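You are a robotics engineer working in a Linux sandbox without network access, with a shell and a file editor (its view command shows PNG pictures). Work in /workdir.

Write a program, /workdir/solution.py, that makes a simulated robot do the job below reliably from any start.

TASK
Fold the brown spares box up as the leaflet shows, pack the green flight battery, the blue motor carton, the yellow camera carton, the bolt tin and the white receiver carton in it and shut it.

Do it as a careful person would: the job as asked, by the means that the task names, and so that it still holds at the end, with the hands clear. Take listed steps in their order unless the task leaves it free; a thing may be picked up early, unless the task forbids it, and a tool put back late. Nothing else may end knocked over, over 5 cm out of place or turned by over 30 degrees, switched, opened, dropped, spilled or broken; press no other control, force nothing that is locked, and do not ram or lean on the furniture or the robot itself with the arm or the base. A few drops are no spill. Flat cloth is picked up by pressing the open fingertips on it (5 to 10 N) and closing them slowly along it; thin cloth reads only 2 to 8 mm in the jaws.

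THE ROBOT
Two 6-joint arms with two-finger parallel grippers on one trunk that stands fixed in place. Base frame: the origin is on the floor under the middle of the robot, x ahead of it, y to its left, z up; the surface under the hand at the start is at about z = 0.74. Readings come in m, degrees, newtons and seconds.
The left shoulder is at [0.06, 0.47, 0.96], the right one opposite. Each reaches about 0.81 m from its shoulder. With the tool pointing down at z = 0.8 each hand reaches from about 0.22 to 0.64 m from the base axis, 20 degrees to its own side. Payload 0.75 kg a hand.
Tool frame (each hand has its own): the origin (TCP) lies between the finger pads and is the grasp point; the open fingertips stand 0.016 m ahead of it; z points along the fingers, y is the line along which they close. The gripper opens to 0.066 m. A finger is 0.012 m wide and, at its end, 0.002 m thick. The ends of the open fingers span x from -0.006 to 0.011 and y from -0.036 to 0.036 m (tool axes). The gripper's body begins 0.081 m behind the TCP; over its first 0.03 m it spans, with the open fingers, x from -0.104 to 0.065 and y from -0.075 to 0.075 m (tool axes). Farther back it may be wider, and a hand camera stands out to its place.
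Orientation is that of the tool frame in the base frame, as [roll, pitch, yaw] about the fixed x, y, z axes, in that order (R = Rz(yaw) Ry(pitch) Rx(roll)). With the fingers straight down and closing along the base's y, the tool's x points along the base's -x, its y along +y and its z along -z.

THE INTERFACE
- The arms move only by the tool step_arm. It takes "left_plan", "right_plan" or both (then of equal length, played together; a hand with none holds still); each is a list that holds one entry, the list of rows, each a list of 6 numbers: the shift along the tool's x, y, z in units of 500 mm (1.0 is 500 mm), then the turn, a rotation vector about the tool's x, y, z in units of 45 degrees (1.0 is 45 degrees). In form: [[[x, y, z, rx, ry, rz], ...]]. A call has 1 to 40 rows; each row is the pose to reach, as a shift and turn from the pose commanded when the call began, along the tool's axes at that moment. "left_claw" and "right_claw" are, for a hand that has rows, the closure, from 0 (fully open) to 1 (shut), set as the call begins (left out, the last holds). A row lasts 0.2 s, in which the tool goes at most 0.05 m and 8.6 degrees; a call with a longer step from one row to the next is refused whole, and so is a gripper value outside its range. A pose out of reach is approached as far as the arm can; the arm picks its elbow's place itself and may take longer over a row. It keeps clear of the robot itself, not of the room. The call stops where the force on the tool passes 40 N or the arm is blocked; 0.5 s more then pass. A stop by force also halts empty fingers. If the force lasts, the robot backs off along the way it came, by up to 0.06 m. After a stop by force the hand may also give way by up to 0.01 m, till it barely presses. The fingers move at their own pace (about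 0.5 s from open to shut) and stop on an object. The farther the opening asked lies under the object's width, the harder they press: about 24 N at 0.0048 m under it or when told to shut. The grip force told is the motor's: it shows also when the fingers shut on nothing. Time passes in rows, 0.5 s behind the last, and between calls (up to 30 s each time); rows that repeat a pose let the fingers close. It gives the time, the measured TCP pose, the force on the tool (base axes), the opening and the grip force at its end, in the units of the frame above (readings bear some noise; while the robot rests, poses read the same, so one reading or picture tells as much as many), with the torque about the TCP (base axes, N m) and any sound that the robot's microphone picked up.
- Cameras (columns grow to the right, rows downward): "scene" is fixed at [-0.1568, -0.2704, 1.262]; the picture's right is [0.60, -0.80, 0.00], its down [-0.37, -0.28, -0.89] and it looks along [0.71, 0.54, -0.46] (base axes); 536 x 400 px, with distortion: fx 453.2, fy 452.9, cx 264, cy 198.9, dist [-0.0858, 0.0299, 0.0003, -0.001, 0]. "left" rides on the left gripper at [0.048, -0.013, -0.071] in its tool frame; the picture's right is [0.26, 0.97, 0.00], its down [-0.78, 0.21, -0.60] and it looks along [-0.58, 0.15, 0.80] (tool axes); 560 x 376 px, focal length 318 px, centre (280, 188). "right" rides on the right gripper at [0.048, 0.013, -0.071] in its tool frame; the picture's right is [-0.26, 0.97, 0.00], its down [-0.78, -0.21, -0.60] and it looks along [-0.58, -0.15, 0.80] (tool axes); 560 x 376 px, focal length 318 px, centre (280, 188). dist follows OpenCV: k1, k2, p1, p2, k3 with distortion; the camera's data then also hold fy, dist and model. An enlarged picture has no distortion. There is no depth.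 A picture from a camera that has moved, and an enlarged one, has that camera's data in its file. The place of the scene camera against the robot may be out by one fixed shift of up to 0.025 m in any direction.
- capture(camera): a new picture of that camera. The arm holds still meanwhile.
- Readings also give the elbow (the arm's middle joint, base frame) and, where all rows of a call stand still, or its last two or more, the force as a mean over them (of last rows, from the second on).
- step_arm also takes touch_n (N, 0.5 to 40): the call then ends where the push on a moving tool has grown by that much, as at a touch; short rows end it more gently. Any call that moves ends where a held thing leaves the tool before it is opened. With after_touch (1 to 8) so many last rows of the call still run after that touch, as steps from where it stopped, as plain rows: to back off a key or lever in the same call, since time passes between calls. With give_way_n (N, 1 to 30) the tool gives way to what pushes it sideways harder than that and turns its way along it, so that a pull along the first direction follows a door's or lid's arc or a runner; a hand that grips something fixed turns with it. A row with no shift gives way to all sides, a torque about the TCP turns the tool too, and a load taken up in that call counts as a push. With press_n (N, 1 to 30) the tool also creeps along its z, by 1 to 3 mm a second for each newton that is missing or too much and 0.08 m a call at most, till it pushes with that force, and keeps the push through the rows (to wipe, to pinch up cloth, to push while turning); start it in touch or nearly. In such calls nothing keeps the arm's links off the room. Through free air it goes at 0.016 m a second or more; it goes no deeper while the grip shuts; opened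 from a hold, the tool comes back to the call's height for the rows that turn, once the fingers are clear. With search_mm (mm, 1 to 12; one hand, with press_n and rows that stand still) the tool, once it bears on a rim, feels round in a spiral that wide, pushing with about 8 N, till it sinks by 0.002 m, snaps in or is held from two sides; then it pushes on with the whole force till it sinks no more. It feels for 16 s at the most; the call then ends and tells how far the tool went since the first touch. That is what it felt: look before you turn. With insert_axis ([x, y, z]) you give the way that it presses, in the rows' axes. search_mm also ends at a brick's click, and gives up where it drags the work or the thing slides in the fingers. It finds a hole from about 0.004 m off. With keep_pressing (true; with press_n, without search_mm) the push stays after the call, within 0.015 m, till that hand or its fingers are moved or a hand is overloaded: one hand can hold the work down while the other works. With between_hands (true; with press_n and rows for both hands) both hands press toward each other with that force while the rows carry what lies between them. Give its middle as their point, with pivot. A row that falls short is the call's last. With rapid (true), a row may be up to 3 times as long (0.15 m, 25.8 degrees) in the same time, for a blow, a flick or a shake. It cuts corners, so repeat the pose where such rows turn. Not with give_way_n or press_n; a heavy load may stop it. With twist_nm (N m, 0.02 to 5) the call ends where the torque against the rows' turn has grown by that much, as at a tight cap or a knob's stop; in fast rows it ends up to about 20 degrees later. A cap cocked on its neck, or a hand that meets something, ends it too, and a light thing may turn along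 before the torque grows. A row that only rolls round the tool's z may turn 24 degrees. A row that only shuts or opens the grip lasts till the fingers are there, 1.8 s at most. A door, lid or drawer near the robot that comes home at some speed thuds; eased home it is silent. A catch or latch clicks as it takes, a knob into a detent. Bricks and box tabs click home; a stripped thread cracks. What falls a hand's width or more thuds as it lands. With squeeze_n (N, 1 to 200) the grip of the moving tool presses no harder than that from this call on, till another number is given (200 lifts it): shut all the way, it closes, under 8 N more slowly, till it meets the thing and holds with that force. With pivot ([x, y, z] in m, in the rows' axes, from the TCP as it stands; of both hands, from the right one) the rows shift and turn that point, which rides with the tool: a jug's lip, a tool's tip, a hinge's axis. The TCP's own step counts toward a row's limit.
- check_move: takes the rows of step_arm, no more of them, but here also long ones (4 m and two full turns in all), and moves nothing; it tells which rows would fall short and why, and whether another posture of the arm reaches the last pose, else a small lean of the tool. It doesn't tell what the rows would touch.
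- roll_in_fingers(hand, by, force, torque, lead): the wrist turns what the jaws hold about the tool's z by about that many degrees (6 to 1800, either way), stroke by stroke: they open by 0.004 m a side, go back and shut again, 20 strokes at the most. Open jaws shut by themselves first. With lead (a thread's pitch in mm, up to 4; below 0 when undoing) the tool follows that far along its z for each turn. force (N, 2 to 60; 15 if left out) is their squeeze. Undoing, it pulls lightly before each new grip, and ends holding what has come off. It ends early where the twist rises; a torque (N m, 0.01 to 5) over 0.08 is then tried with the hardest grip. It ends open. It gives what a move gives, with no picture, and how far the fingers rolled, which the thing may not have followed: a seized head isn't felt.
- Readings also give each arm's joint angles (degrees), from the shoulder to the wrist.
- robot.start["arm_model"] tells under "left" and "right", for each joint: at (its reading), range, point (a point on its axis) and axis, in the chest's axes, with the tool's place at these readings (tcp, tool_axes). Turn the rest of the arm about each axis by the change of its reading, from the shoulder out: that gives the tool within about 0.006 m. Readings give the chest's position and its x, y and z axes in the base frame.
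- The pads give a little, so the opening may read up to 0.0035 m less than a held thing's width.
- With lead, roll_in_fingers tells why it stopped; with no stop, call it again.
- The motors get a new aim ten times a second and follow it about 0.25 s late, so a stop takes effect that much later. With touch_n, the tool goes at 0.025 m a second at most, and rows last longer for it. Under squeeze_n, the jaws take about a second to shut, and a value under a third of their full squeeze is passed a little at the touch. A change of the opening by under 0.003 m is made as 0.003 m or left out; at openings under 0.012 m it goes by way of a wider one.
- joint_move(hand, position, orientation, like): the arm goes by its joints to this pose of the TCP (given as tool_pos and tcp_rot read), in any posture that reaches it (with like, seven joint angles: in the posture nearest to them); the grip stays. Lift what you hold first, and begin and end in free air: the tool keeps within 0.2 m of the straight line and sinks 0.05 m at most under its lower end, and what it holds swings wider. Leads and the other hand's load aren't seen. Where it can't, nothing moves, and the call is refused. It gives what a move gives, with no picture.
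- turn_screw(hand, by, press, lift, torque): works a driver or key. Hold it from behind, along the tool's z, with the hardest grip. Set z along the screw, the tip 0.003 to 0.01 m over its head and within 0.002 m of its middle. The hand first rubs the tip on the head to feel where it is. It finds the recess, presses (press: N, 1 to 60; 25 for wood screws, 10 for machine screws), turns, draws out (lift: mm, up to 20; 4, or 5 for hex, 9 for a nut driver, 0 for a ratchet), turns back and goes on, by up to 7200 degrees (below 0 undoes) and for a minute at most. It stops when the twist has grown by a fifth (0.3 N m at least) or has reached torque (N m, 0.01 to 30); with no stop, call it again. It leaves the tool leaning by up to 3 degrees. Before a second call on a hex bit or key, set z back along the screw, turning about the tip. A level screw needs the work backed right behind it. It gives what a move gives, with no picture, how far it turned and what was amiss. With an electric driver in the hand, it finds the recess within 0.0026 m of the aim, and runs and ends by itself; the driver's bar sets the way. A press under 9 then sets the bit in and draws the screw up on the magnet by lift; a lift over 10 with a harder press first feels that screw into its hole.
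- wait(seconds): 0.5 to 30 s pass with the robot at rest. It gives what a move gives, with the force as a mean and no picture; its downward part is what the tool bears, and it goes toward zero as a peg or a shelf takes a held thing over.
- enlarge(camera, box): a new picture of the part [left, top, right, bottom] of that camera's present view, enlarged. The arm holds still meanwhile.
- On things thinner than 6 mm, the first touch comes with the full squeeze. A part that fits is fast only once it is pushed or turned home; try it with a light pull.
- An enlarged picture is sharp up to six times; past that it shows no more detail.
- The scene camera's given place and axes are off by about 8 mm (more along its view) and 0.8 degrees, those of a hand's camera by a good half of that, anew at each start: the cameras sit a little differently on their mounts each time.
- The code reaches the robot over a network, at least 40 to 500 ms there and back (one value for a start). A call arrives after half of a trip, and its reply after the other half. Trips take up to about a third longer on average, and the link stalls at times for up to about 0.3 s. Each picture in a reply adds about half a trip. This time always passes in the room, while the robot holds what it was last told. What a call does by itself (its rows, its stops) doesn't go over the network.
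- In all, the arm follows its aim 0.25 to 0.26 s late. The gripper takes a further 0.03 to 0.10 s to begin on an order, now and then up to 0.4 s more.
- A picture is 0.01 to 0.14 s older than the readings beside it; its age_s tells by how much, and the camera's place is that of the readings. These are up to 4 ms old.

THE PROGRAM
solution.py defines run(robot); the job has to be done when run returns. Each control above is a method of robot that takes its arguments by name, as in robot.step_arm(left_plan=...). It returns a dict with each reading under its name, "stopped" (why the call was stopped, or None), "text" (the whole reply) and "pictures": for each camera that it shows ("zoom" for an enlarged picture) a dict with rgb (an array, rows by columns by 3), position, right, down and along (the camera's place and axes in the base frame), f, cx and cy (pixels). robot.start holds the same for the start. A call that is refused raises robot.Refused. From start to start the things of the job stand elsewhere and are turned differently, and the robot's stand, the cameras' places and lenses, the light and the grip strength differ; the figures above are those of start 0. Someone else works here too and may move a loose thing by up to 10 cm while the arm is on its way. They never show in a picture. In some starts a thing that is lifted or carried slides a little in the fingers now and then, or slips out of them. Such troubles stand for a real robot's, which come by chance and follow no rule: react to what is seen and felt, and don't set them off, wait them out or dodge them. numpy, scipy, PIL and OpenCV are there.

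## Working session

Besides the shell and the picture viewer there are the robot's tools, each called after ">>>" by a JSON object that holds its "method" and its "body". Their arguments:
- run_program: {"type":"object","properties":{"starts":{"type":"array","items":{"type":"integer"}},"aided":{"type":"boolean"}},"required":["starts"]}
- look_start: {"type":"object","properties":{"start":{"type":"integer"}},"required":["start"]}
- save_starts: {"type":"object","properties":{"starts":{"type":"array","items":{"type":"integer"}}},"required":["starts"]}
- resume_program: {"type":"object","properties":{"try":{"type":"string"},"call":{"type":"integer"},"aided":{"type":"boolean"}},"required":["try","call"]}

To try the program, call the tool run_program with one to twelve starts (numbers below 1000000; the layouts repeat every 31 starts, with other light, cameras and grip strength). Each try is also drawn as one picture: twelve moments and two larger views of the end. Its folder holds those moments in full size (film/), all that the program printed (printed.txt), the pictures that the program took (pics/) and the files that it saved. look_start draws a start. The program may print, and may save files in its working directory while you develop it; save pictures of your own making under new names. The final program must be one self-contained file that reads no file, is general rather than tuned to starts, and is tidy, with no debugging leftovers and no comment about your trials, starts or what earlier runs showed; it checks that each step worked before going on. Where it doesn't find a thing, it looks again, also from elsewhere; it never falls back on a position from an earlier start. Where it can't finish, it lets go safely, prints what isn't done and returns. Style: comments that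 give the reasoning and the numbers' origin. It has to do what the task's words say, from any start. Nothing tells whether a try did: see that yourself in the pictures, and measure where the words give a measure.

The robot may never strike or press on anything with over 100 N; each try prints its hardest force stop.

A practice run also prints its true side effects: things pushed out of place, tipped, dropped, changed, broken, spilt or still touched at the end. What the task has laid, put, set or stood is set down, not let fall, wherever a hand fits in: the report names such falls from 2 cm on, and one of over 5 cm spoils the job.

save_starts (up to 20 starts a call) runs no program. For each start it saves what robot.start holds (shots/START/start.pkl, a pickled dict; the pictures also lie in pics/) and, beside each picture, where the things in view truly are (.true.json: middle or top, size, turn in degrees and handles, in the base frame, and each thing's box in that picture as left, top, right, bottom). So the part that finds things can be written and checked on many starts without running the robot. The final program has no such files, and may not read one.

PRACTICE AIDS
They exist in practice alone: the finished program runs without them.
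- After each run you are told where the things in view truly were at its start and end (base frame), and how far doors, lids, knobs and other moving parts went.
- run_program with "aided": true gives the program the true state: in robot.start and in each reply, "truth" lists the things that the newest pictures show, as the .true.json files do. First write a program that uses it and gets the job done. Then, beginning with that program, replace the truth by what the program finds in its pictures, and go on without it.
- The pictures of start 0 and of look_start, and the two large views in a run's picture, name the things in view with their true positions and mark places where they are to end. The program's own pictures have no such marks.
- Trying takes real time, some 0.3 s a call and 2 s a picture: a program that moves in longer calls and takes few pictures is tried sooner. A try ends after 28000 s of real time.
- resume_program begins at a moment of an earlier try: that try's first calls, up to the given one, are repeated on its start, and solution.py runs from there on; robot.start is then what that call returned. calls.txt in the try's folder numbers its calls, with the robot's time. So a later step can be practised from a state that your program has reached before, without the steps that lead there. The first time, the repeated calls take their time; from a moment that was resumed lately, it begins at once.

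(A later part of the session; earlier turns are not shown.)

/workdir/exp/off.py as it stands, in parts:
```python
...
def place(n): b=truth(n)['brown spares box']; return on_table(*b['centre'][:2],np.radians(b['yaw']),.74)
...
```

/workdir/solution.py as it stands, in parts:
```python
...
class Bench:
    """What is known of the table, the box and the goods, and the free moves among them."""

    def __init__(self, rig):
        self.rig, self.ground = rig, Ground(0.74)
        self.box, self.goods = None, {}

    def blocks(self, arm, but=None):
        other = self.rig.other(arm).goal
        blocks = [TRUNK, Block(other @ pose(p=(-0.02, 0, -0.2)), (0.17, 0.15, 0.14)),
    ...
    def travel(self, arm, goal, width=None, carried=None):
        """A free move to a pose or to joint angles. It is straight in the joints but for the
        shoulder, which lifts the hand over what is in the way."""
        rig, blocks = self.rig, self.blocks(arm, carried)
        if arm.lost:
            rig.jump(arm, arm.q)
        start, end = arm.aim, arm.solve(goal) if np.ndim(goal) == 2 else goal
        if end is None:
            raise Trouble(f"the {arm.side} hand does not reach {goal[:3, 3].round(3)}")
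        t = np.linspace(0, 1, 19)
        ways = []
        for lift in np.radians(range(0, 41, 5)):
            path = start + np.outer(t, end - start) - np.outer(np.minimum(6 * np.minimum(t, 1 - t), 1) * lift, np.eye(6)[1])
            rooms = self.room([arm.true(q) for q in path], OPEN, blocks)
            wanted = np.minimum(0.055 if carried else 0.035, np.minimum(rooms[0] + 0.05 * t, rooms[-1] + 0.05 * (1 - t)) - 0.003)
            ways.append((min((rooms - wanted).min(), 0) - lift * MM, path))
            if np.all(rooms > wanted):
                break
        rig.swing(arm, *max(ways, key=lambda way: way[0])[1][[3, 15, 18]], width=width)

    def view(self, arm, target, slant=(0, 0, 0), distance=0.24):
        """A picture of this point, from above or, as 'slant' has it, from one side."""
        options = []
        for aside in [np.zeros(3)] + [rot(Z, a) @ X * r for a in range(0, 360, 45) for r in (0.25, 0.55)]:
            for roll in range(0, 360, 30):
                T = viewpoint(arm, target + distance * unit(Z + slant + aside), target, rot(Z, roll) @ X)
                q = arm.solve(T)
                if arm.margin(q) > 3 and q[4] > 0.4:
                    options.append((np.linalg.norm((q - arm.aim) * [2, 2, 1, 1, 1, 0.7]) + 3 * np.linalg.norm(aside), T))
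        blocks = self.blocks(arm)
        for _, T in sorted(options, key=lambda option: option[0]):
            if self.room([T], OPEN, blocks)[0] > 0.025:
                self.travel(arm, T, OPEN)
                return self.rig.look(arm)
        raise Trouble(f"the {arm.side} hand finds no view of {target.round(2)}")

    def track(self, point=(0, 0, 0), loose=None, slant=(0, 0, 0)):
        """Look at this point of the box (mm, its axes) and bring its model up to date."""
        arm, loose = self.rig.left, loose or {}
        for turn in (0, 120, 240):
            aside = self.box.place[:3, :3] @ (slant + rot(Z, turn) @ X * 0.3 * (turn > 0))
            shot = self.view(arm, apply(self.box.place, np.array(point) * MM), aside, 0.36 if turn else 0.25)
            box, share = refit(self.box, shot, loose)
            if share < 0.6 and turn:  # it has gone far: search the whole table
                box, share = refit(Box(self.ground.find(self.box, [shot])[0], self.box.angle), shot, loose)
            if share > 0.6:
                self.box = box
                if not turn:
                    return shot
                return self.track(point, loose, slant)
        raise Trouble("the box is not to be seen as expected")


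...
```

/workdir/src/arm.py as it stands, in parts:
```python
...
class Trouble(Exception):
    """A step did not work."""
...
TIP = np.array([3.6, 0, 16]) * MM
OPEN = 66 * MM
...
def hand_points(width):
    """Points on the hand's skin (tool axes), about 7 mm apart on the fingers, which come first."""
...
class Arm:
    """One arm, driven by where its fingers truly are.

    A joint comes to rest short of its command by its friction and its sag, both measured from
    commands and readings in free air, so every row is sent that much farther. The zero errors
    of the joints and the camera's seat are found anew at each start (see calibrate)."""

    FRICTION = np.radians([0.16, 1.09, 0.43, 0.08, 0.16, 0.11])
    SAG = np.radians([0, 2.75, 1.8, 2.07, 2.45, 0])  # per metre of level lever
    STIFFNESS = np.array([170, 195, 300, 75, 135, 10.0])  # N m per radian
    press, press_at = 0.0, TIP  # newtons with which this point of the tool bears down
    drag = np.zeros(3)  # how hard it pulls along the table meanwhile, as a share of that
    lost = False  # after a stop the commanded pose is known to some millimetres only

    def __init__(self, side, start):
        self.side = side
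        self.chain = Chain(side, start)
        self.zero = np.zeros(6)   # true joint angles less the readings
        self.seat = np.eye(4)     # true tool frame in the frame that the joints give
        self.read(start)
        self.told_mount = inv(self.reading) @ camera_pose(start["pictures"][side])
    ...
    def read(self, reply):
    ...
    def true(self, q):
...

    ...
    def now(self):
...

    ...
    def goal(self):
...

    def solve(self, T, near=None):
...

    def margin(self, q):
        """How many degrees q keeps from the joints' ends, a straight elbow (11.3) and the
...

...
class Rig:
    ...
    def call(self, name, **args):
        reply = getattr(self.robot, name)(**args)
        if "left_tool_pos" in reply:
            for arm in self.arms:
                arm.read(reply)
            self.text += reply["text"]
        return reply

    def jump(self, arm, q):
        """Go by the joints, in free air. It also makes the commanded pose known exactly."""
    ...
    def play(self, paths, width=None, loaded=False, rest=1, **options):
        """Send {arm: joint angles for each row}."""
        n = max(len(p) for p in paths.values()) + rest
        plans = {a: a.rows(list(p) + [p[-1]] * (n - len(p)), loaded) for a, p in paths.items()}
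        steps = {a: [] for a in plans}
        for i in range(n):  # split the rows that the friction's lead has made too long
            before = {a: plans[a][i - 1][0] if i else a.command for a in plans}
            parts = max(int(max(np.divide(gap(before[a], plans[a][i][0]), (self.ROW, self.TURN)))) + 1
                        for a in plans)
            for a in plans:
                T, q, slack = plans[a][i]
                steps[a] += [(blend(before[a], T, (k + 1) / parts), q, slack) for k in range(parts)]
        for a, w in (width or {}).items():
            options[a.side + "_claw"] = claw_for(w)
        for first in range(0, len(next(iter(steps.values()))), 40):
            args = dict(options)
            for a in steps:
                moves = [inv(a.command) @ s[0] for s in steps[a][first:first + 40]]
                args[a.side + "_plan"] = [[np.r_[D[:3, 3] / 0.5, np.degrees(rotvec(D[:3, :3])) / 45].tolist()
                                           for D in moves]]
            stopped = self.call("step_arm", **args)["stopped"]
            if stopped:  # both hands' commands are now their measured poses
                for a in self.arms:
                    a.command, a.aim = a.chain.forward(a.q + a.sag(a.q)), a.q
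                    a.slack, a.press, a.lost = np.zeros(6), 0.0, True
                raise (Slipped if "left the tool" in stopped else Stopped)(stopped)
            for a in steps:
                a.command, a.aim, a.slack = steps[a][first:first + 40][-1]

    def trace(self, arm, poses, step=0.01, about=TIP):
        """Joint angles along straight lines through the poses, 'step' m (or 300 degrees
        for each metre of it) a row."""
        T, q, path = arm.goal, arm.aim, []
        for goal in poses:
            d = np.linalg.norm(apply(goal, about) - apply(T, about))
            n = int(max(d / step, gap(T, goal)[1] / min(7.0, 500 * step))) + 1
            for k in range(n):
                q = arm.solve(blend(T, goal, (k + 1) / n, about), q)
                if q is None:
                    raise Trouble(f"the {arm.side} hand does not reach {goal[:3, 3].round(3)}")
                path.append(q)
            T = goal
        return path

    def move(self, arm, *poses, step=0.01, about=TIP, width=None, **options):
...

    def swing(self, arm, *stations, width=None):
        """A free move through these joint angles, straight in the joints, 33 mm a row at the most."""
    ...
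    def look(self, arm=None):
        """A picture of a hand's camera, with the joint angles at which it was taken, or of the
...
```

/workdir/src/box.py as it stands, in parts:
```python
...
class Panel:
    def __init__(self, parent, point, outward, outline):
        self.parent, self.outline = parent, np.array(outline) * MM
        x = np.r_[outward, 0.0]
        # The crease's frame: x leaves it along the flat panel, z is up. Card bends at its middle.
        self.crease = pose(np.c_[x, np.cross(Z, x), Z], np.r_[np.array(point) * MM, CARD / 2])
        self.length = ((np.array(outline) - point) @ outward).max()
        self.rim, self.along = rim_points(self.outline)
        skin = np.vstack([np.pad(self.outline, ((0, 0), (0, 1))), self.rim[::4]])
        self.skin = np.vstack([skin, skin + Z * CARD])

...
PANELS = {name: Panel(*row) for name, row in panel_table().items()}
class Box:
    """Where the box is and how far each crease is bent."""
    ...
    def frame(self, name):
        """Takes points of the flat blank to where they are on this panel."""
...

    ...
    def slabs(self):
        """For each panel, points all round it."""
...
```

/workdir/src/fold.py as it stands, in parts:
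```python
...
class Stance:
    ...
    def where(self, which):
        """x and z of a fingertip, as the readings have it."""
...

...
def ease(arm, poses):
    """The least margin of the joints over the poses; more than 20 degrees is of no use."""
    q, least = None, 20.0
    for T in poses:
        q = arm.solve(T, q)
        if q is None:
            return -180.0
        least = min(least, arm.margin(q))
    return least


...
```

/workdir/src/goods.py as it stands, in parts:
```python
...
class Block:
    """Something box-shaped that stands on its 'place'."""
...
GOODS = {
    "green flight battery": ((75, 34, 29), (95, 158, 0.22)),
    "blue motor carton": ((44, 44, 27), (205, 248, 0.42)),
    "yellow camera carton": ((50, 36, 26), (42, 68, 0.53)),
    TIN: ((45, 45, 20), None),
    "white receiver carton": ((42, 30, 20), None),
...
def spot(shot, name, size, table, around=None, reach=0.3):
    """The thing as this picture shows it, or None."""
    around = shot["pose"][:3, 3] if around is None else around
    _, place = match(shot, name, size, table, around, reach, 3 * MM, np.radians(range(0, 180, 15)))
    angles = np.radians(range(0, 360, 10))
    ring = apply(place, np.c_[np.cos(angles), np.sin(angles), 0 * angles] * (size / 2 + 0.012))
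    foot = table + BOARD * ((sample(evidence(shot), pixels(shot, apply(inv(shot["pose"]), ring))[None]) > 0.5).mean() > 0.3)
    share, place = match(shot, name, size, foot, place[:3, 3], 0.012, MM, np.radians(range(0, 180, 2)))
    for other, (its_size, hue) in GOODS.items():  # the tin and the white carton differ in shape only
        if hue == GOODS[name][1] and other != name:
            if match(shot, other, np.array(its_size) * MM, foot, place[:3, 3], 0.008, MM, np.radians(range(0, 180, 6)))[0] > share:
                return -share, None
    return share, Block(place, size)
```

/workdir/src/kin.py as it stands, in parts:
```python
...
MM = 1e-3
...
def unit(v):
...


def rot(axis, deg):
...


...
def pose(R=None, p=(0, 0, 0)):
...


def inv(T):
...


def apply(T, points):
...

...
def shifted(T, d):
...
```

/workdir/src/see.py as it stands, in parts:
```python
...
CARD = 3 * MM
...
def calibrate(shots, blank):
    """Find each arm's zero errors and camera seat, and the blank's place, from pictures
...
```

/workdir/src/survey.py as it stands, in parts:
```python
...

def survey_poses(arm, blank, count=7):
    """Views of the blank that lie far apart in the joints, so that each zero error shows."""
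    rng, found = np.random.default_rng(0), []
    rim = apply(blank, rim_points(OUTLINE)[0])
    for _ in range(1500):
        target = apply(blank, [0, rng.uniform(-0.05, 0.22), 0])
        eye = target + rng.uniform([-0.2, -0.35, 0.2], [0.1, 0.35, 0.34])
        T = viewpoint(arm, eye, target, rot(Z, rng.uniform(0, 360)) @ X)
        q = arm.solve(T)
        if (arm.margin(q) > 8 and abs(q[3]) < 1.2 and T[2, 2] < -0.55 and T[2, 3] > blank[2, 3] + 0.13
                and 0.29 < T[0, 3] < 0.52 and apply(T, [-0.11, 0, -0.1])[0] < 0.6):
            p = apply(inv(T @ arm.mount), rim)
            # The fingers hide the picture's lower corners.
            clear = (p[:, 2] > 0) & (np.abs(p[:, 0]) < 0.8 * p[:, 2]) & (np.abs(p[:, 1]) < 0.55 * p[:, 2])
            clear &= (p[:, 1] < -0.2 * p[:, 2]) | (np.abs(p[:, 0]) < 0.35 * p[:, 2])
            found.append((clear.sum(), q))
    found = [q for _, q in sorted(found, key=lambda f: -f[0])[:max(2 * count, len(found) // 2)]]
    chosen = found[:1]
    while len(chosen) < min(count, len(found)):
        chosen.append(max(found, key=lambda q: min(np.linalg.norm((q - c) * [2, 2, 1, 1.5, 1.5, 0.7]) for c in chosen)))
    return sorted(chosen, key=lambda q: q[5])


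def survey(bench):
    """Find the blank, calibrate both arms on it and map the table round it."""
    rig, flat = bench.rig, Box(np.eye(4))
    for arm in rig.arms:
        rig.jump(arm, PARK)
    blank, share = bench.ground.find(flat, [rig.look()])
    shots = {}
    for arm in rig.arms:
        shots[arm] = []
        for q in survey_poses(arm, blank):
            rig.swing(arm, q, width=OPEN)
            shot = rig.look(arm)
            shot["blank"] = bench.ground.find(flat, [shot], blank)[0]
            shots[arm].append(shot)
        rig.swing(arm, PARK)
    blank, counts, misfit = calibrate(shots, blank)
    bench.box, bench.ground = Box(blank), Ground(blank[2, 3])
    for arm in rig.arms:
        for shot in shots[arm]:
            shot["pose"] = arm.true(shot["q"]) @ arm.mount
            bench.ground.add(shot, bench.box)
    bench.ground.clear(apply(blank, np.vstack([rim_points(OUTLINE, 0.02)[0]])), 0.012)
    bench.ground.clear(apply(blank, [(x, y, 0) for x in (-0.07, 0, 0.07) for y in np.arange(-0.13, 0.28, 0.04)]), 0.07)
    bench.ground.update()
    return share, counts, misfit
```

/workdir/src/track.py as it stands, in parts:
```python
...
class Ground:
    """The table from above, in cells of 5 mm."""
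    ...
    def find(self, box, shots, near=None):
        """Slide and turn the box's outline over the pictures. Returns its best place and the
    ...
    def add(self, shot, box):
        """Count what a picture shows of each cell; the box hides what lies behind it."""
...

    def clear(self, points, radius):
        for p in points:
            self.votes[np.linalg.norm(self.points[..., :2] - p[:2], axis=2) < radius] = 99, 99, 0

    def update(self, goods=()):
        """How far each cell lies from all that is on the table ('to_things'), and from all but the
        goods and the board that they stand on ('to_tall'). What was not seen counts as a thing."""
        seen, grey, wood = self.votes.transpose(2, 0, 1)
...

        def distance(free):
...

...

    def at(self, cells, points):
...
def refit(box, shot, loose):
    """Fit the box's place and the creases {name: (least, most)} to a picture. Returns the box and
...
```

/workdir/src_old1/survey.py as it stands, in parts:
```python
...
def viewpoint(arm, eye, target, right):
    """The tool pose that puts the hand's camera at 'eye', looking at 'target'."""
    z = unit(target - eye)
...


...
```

```bash
cd /workdir
python3 - <<'E'
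t=open('src/goods.py').read()
t=t.replace("np.radians(range(0, 180, 2))","np.radians(range(0, 180, 3))").replace("return -share, None","return 0.0, None")
t=t.replace('''"""The thing as this picture shows it, or None."""''','''"""How well the thing fits anywhere within 'reach' of 'around', and the thing as it lies there."""''')
open('src/goods.py','w').write(t)
t=open('src/arm.py').read()
t=t.replace("[0.16, 1.09, 0.43, 0.08, 0.16, 0.11]","[0.13, 1.0, 0.36, 0.08, 0.16, 0.15]").replace("[0, 2.75, 1.8, 2.07, 2.45, 0]","[0, 2.88, 1.45, 2.4, 2.0, 0]")
t=t.replace('''    lost = False  # after''','''    pinning = False  # it holds the blank down while the other hand works
    lost = False  # after''')
t=t.replace('''        reply = getattr(self.robot, name)(**args)
''','''        try:
            reply = getattr(self.robot, name)(**args)
        except self.robot.Refused as refusal:
            raise Trouble(f"the robot refused a move: {refusal}") from None
''')
t=t.replace('''                    a.slack, a.press, a.lost = np.zeros(6), 0.0, True
''','''                    a.slack, a.lost = np.zeros(6), True
                    if a.pinning and a not in paths:
                        self.play({a: [a.aim]}, loaded=True, rest=0)
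                    else:
                        a.press, a.pinning = 0.0, False
''')
# both commands must be reset before the pinning hand presses again
t=t.replace('''                    a.slack, a.lost = np.zeros(6), True
                    if a.pinning''','''                    a.slack, a.lost = np.zeros(6), True
                for a in self.arms:
                    if a.pinning''')
open('src/arm.py','w').write(t)
t=open('src/track.py').read()
old=t[t.index("    def clear(self"):t.index("    def update(self")]
t=t.replace(old,'''    def clear(self, box):
        """Under the box and just round it there is nothing else."""
        under = np.zeros(self.SHAPE, np.uint8)
        for slab in box.slabs():
            cv2.fillConvexPoly(under, cv2.convexHull(np.int32((slab[:, :2] - self.LOW)[:, ::-1] / self.CELL + 0.5)), 1)
        self.votes[cv2.dilate(under, np.ones((5, 5))) > 0] = 99, 99, 0

''')
open('src/track.py','w').write(t)
t=open('src/box.py').read()
t=t.replace('''        self.length = ((np.array(outline) - point) @ outward).max()
''','')
open('src/box.py','w').write(t)
E
cat > src/bench.py <<'E'
from goods import *
# ---------------------------------------------------------------- the work place

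PARK = np.radians([5, 0, 75, 0, 95, 0])  # hand high beside the work, clear of the other arm
TRUNK = Block(pose(), (0.36, 1.2, 0.93))  # the robot keeps its hands out of this (from check_move)


def ease(arm, poses):
    """The least margin of the joints over the poses; more than 20 degrees is of no use."""
    q, least = None, 20.0
    for T in poses:
        q = arm.solve(T, q)
        if q is None:
            return -180.0
        least = min(least, arm.margin(q))
    return least


def viewpoint(arm, eye, target, right):
    """The tool pose that puts the hand's camera at 'eye', looking at 'target'."""
    z = unit(target - eye)
    x = unit(right - z * np.dot(right, z))
    return pose(np.c_[x, np.cross(z, x), z], eye) @ inv(arm.mount)


class Bench:
    """What is known of the table, the box and the goods, and the free moves among them."""

    def __init__(self, rig):
        self.rig, self.ground = rig, Ground(0.74)
        self.box, self.goods = None, {}

    def blocks(self, arm, but=None):
        """The robot itself and the goods."""
        other = self.rig.other(arm).goal
        return [TRUNK, Block(other @ pose(p=(-0.02, 0, -0.2)), (0.17, 0.15, 0.14)),
                Block(other @ pose(p=(0, 0, -0.06)), (0.05, 0.1, 0.076))] + [t for name, t in self.goods.items() if name != but]

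    def panels(self):
        spans = {name: (p.outline.min(0), p.outline.max(0)) for name, p in PANELS.items()}
        return [Block(self.box.frame(name) @ pose(p=np.r_[(low + high) / 2, 0]), np.r_[high - low, CARD])
                for name, (low, high) in spans.items()]

    def room(self, poses, blocks, width=OPEN, spared=0.0):
        """How far the hand, but for the last 'spared' m of its fingers, keeps from all things at each
        pose. What is only known as a patch on the table is taken as 6.5 cm high, and as 30 cm at
        the back, where the leaflet stands."""
        skin = hand_points(width)
        skin = skin[skin[:, 2] <= TIP[2] - spared]
        points = np.array([apply(T, skin) for T in poses])
        height = points[..., 2] - self.ground.height
        apart = np.maximum(self.ground.at(self.ground.to_tall, points), height - np.where(points[..., 0] > 0.66, 0.3, 0.065))
        over = height + 0.8 * np.maximum(skin[:, 2] + 0.01, 0)  # the tips may touch the table
        return np.min([apart, over] + [b.distance(points) for b in blocks], axis=(0, 2))

    def best(self, arm, options, what, width=OPEN):
        """Of the options (cost, poses, way) for work on the box, the way that leaves the joints
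        the most margin and the hand 8 mm of room."""
        blocks, panels, top, way = self.blocks(arm), self.panels(), -np.inf, None
        for score, poses, this in sorted(((ease(arm, p) - cost, p, w) for cost, p, w in options), key=lambda o: -o[0]):
            if score <= top:
                break
            room = min(self.room(poses, blocks, width).min(), self.room(poses, panels, width, 0.075).min())
            score -= max(8 - room / MM, 0)
            if score > top:
                top, way = score, this
        if top < -25:
            raise Trouble(f"the {arm.side} hand finds no way to {what}")
        return way, top

    def travel(self, arm, goal, width=None, carried=None):
        """A free move to a pose or to joint angles. It is straight in the joints but for the
        shoulder, which lifts the hand over what is in the way."""
        rig, blocks = self.rig, self.blocks(arm, carried) + self.panels()
        if arm.lost:
            rig.jump(arm, arm.q)
        start, end = arm.aim, arm.solve(goal) if np.ndim(goal) == 2 else goal
        if end is None:
            raise Trouble(f"the {arm.side} hand does not reach {goal[:3, 3].round(3)}")
        t = np.linspace(0, 1, 19)
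        ways = []
        for lift in np.radians(range(0, 41, 5)):
            path = start + np.outer(t, end - start) - np.outer(np.minimum(6 * np.minimum(t, 1 - t), 1) * lift, np.eye(6)[1])
            rooms = self.room([arm.true(q) for q in path], blocks)
            wanted = np.minimum(0.05 if carried else 0.035, np.minimum(rooms[0] + 0.05 * t, rooms[-1] + 0.05 * (1 - t)) - 0.003)
            ways.append((min((rooms - wanted).min(), 0) - lift * MM, path))
            if np.all(rooms > wanted):
                break
        rig.swing(arm, *max(ways, key=lambda way: way[0])[1][[3, 15, 18]], width=width)

    def withdraw(self, arm):
        """Let go where the hand is, and leave: first back along the fingers, then up."""
        arm.press, arm.pinning, arm.aim = 0.0, False, arm.q
        back = arm.now @ pose(p=-Z * 0.02)
        self.rig.move(arm, shifted(arm.now, Z * 3 * MM), width=min(arm.width + 0.014, OPEN), squeeze_n=200)
        for rise in (0.07, 0.04, 0.01):
            if ease(arm, [back, shifted(back, Z * rise)]) > -4:
                self.rig.move(arm, back, shifted(back, Z * rise), step=0.015)
                break

    def until(self, done, step, what, tries=3):
        """Repeat a step until the check says that it has worked."""
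        for _ in range(tries):
            try:
                step()
            except Trouble as trouble:
                print(f"{what}: {trouble}")
                for arm in self.rig.arms:
                    if not arm.pinning and arm.now[2, 3] < self.ground.height + 0.14:
                        self.withdraw(arm)
            if done():
                return
        raise Trouble(f"could not {what}")

    def view(self, arm, target, slant=(0, 0, 0), distance=0.24):
        """A picture of this point, from above or, as 'slant' has it, from one side."""
        options = []
        for aside in [np.zeros(3)] + [rot(Z, a) @ X * r for a in range(0, 360, 45) for r in (0.25, 0.55, 0.9)]:
            for roll in range(0, 360, 30):
                T = viewpoint(arm, target + distance * unit(Z + slant + aside), target, rot(Z, roll) @ X)
                q = arm.solve(T)
                if arm.margin(q) > 3 and q[4] > 0.4:
                    options.append((np.linalg.norm((q - arm.aim) * [2, 2, 1, 1, 1, 0.7]) + 5 * np.linalg.norm(aside), T))
        blocks = self.blocks(arm) + self.panels()
        for _, T in sorted(options, key=lambda option: option[0]):
            if self.room([T], blocks)[0] > 0.025:
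                self.travel(arm, T, OPEN)
                return self.rig.look(arm)
        raise Trouble(f"the {arm.side} hand finds no view of {target.round(2)}")

    def track(self, point=(0, 0, 0), loose=None, slant=(0, 0, 0)):
        """Look at this point of the box (mm, its axes) and bring its model up to date. Where the
        picture does not bear the model out, look again from farther off and from other sides."""
        arm, loose = self.rig.left, loose or {}
        for turn in (None, 0, None, 120, None, 240, None):
            aside = slant + (0 * X if turn is None else rot(Z, turn) @ X * 0.3)
            shot = self.view(arm, apply(self.box.place, np.array(point) * MM), self.box.place[:3, :3] @ aside, 0.27 if turn is None else 0.38)
            box, share = refit(self.box, shot, loose)
            if share < 0.6 and turn is not None:
                box, share = refit(Box(self.ground.find(self.box, [shot])[0], self.box.angle), shot, loose)
            if share > 0.6:
                self.box = box
                if turn is None:
                    return self.box.angle
        raise Trouble("the box is not to be seen as expected")

    def sight(self, shot, name, around=None, reach=0.3):
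        """Note where a picture shows this thing; True if it does."""
        share, thing = spot(shot, name, np.array(GOODS[name][0]) * MM, self.ground.height, around, reach)
        if share > 0.78:
            self.goods[name] = thing
        return share > 0.78

    def seek(self, names):
        """Look for these goods: where they were last seen, then all over the table, from the right on."""
        missing = set(names)
        stations = [self.goods[name].place[:2, 3] for name in names if name in self.goods]
        stations += [(x, y) for y in (-0.16, -0.33, 0.02, 0.2, 0.38, 0.55) for x in (0.4, 0.56)]
        for x, y in stations:
            arm = self.rig.right if y < 0.03 else self.rig.left
            other = self.rig.other(arm)
            if abs(other.now[1, 3] - y) < 0.3:
                self.travel(other, PARK)
            shot = self.view(arm, np.array([x, y, self.ground.height]), distance=0.28)
            self.ground.add(shot, self.box)
            missing = {name for name in missing if not self.sight(shot, name, (x, y), 0.16)}
            if not missing:
                return
        raise Trouble(f"the {' and the '.join(sorted(missing))} could not be found")
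E
python3 - <<'E'
t=open('/workdir/src/survey.py').read()
old=t[t.index("def survey(bench):"):]
new='''def survey(bench):
    """Find the blank, calibrate both arms on it, find the goods and map the table."""
    rig, flat, ground = bench.rig, Box(np.eye(4)), bench.ground
    for arm in rig.arms:
        rig.jump(arm, PARK)
    blank, share = ground.find(flat, [rig.look()])
    for attempt in range(3):
        if attempt or share < 0.4:  # look for it with the hands' cameras
            shots = []
            for arm in rig.arms:
                for turn in (-25, 15, 50):
                    rig.swing(arm, PARK + np.radians([turn, -10, 0, 0, -25, 0]), width=OPEN)
                    shots.append(rig.look(arm))
                rig.swing(arm, PARK)
            blank = ground.find(flat, shots)[0]
        shots = {arm: [] for arm in rig.arms}
        for arm in rig.arms:
            for q in survey_poses(arm, blank, attempt):
                rig.swing(arm, q, width=OPEN)
                shot = rig.look(arm)
                shots[arm].append(shot | {"blank": ground.find(flat, [shot], blank)[0]})
            rig.swing(arm, PARK)
        blank, counts, misfit = calibrate(shots, blank)
        if min(counts.values()) >= 4 and misfit < 1.3:
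            break
        for arm in rig.arms:
            arm.zero, arm.seat, arm.mount = np.zeros(6), np.eye(4), arm.told_mount
    else:
        raise Trouble("the flat box was not found")
    bench.box, bench.ground = Box(blank), Ground(blank[2, 3])
    for arm in rig.arms:
        for shot in shots[arm]:
            bench.ground.add(shot | {"pose": arm.true(shot["q"]) @ arm.mount}, bench.box)
    bench.ground.clear(bench.box)
    bench.ground.update()
    bench.seek(GOODS)
    bench.ground.update(bench.goods.values())
    bench.travel(rig.right, PARK)
'''
t=t.replace(old,new).replace("def survey_poses(arm, blank, count=7):","def survey_poses(arm, blank, seed, count=7):").replace("default_rng(0)","default_rng(seed)")
open('/workdir/src/survey.py','w').write(t)
E
```

```text
(no output)
```

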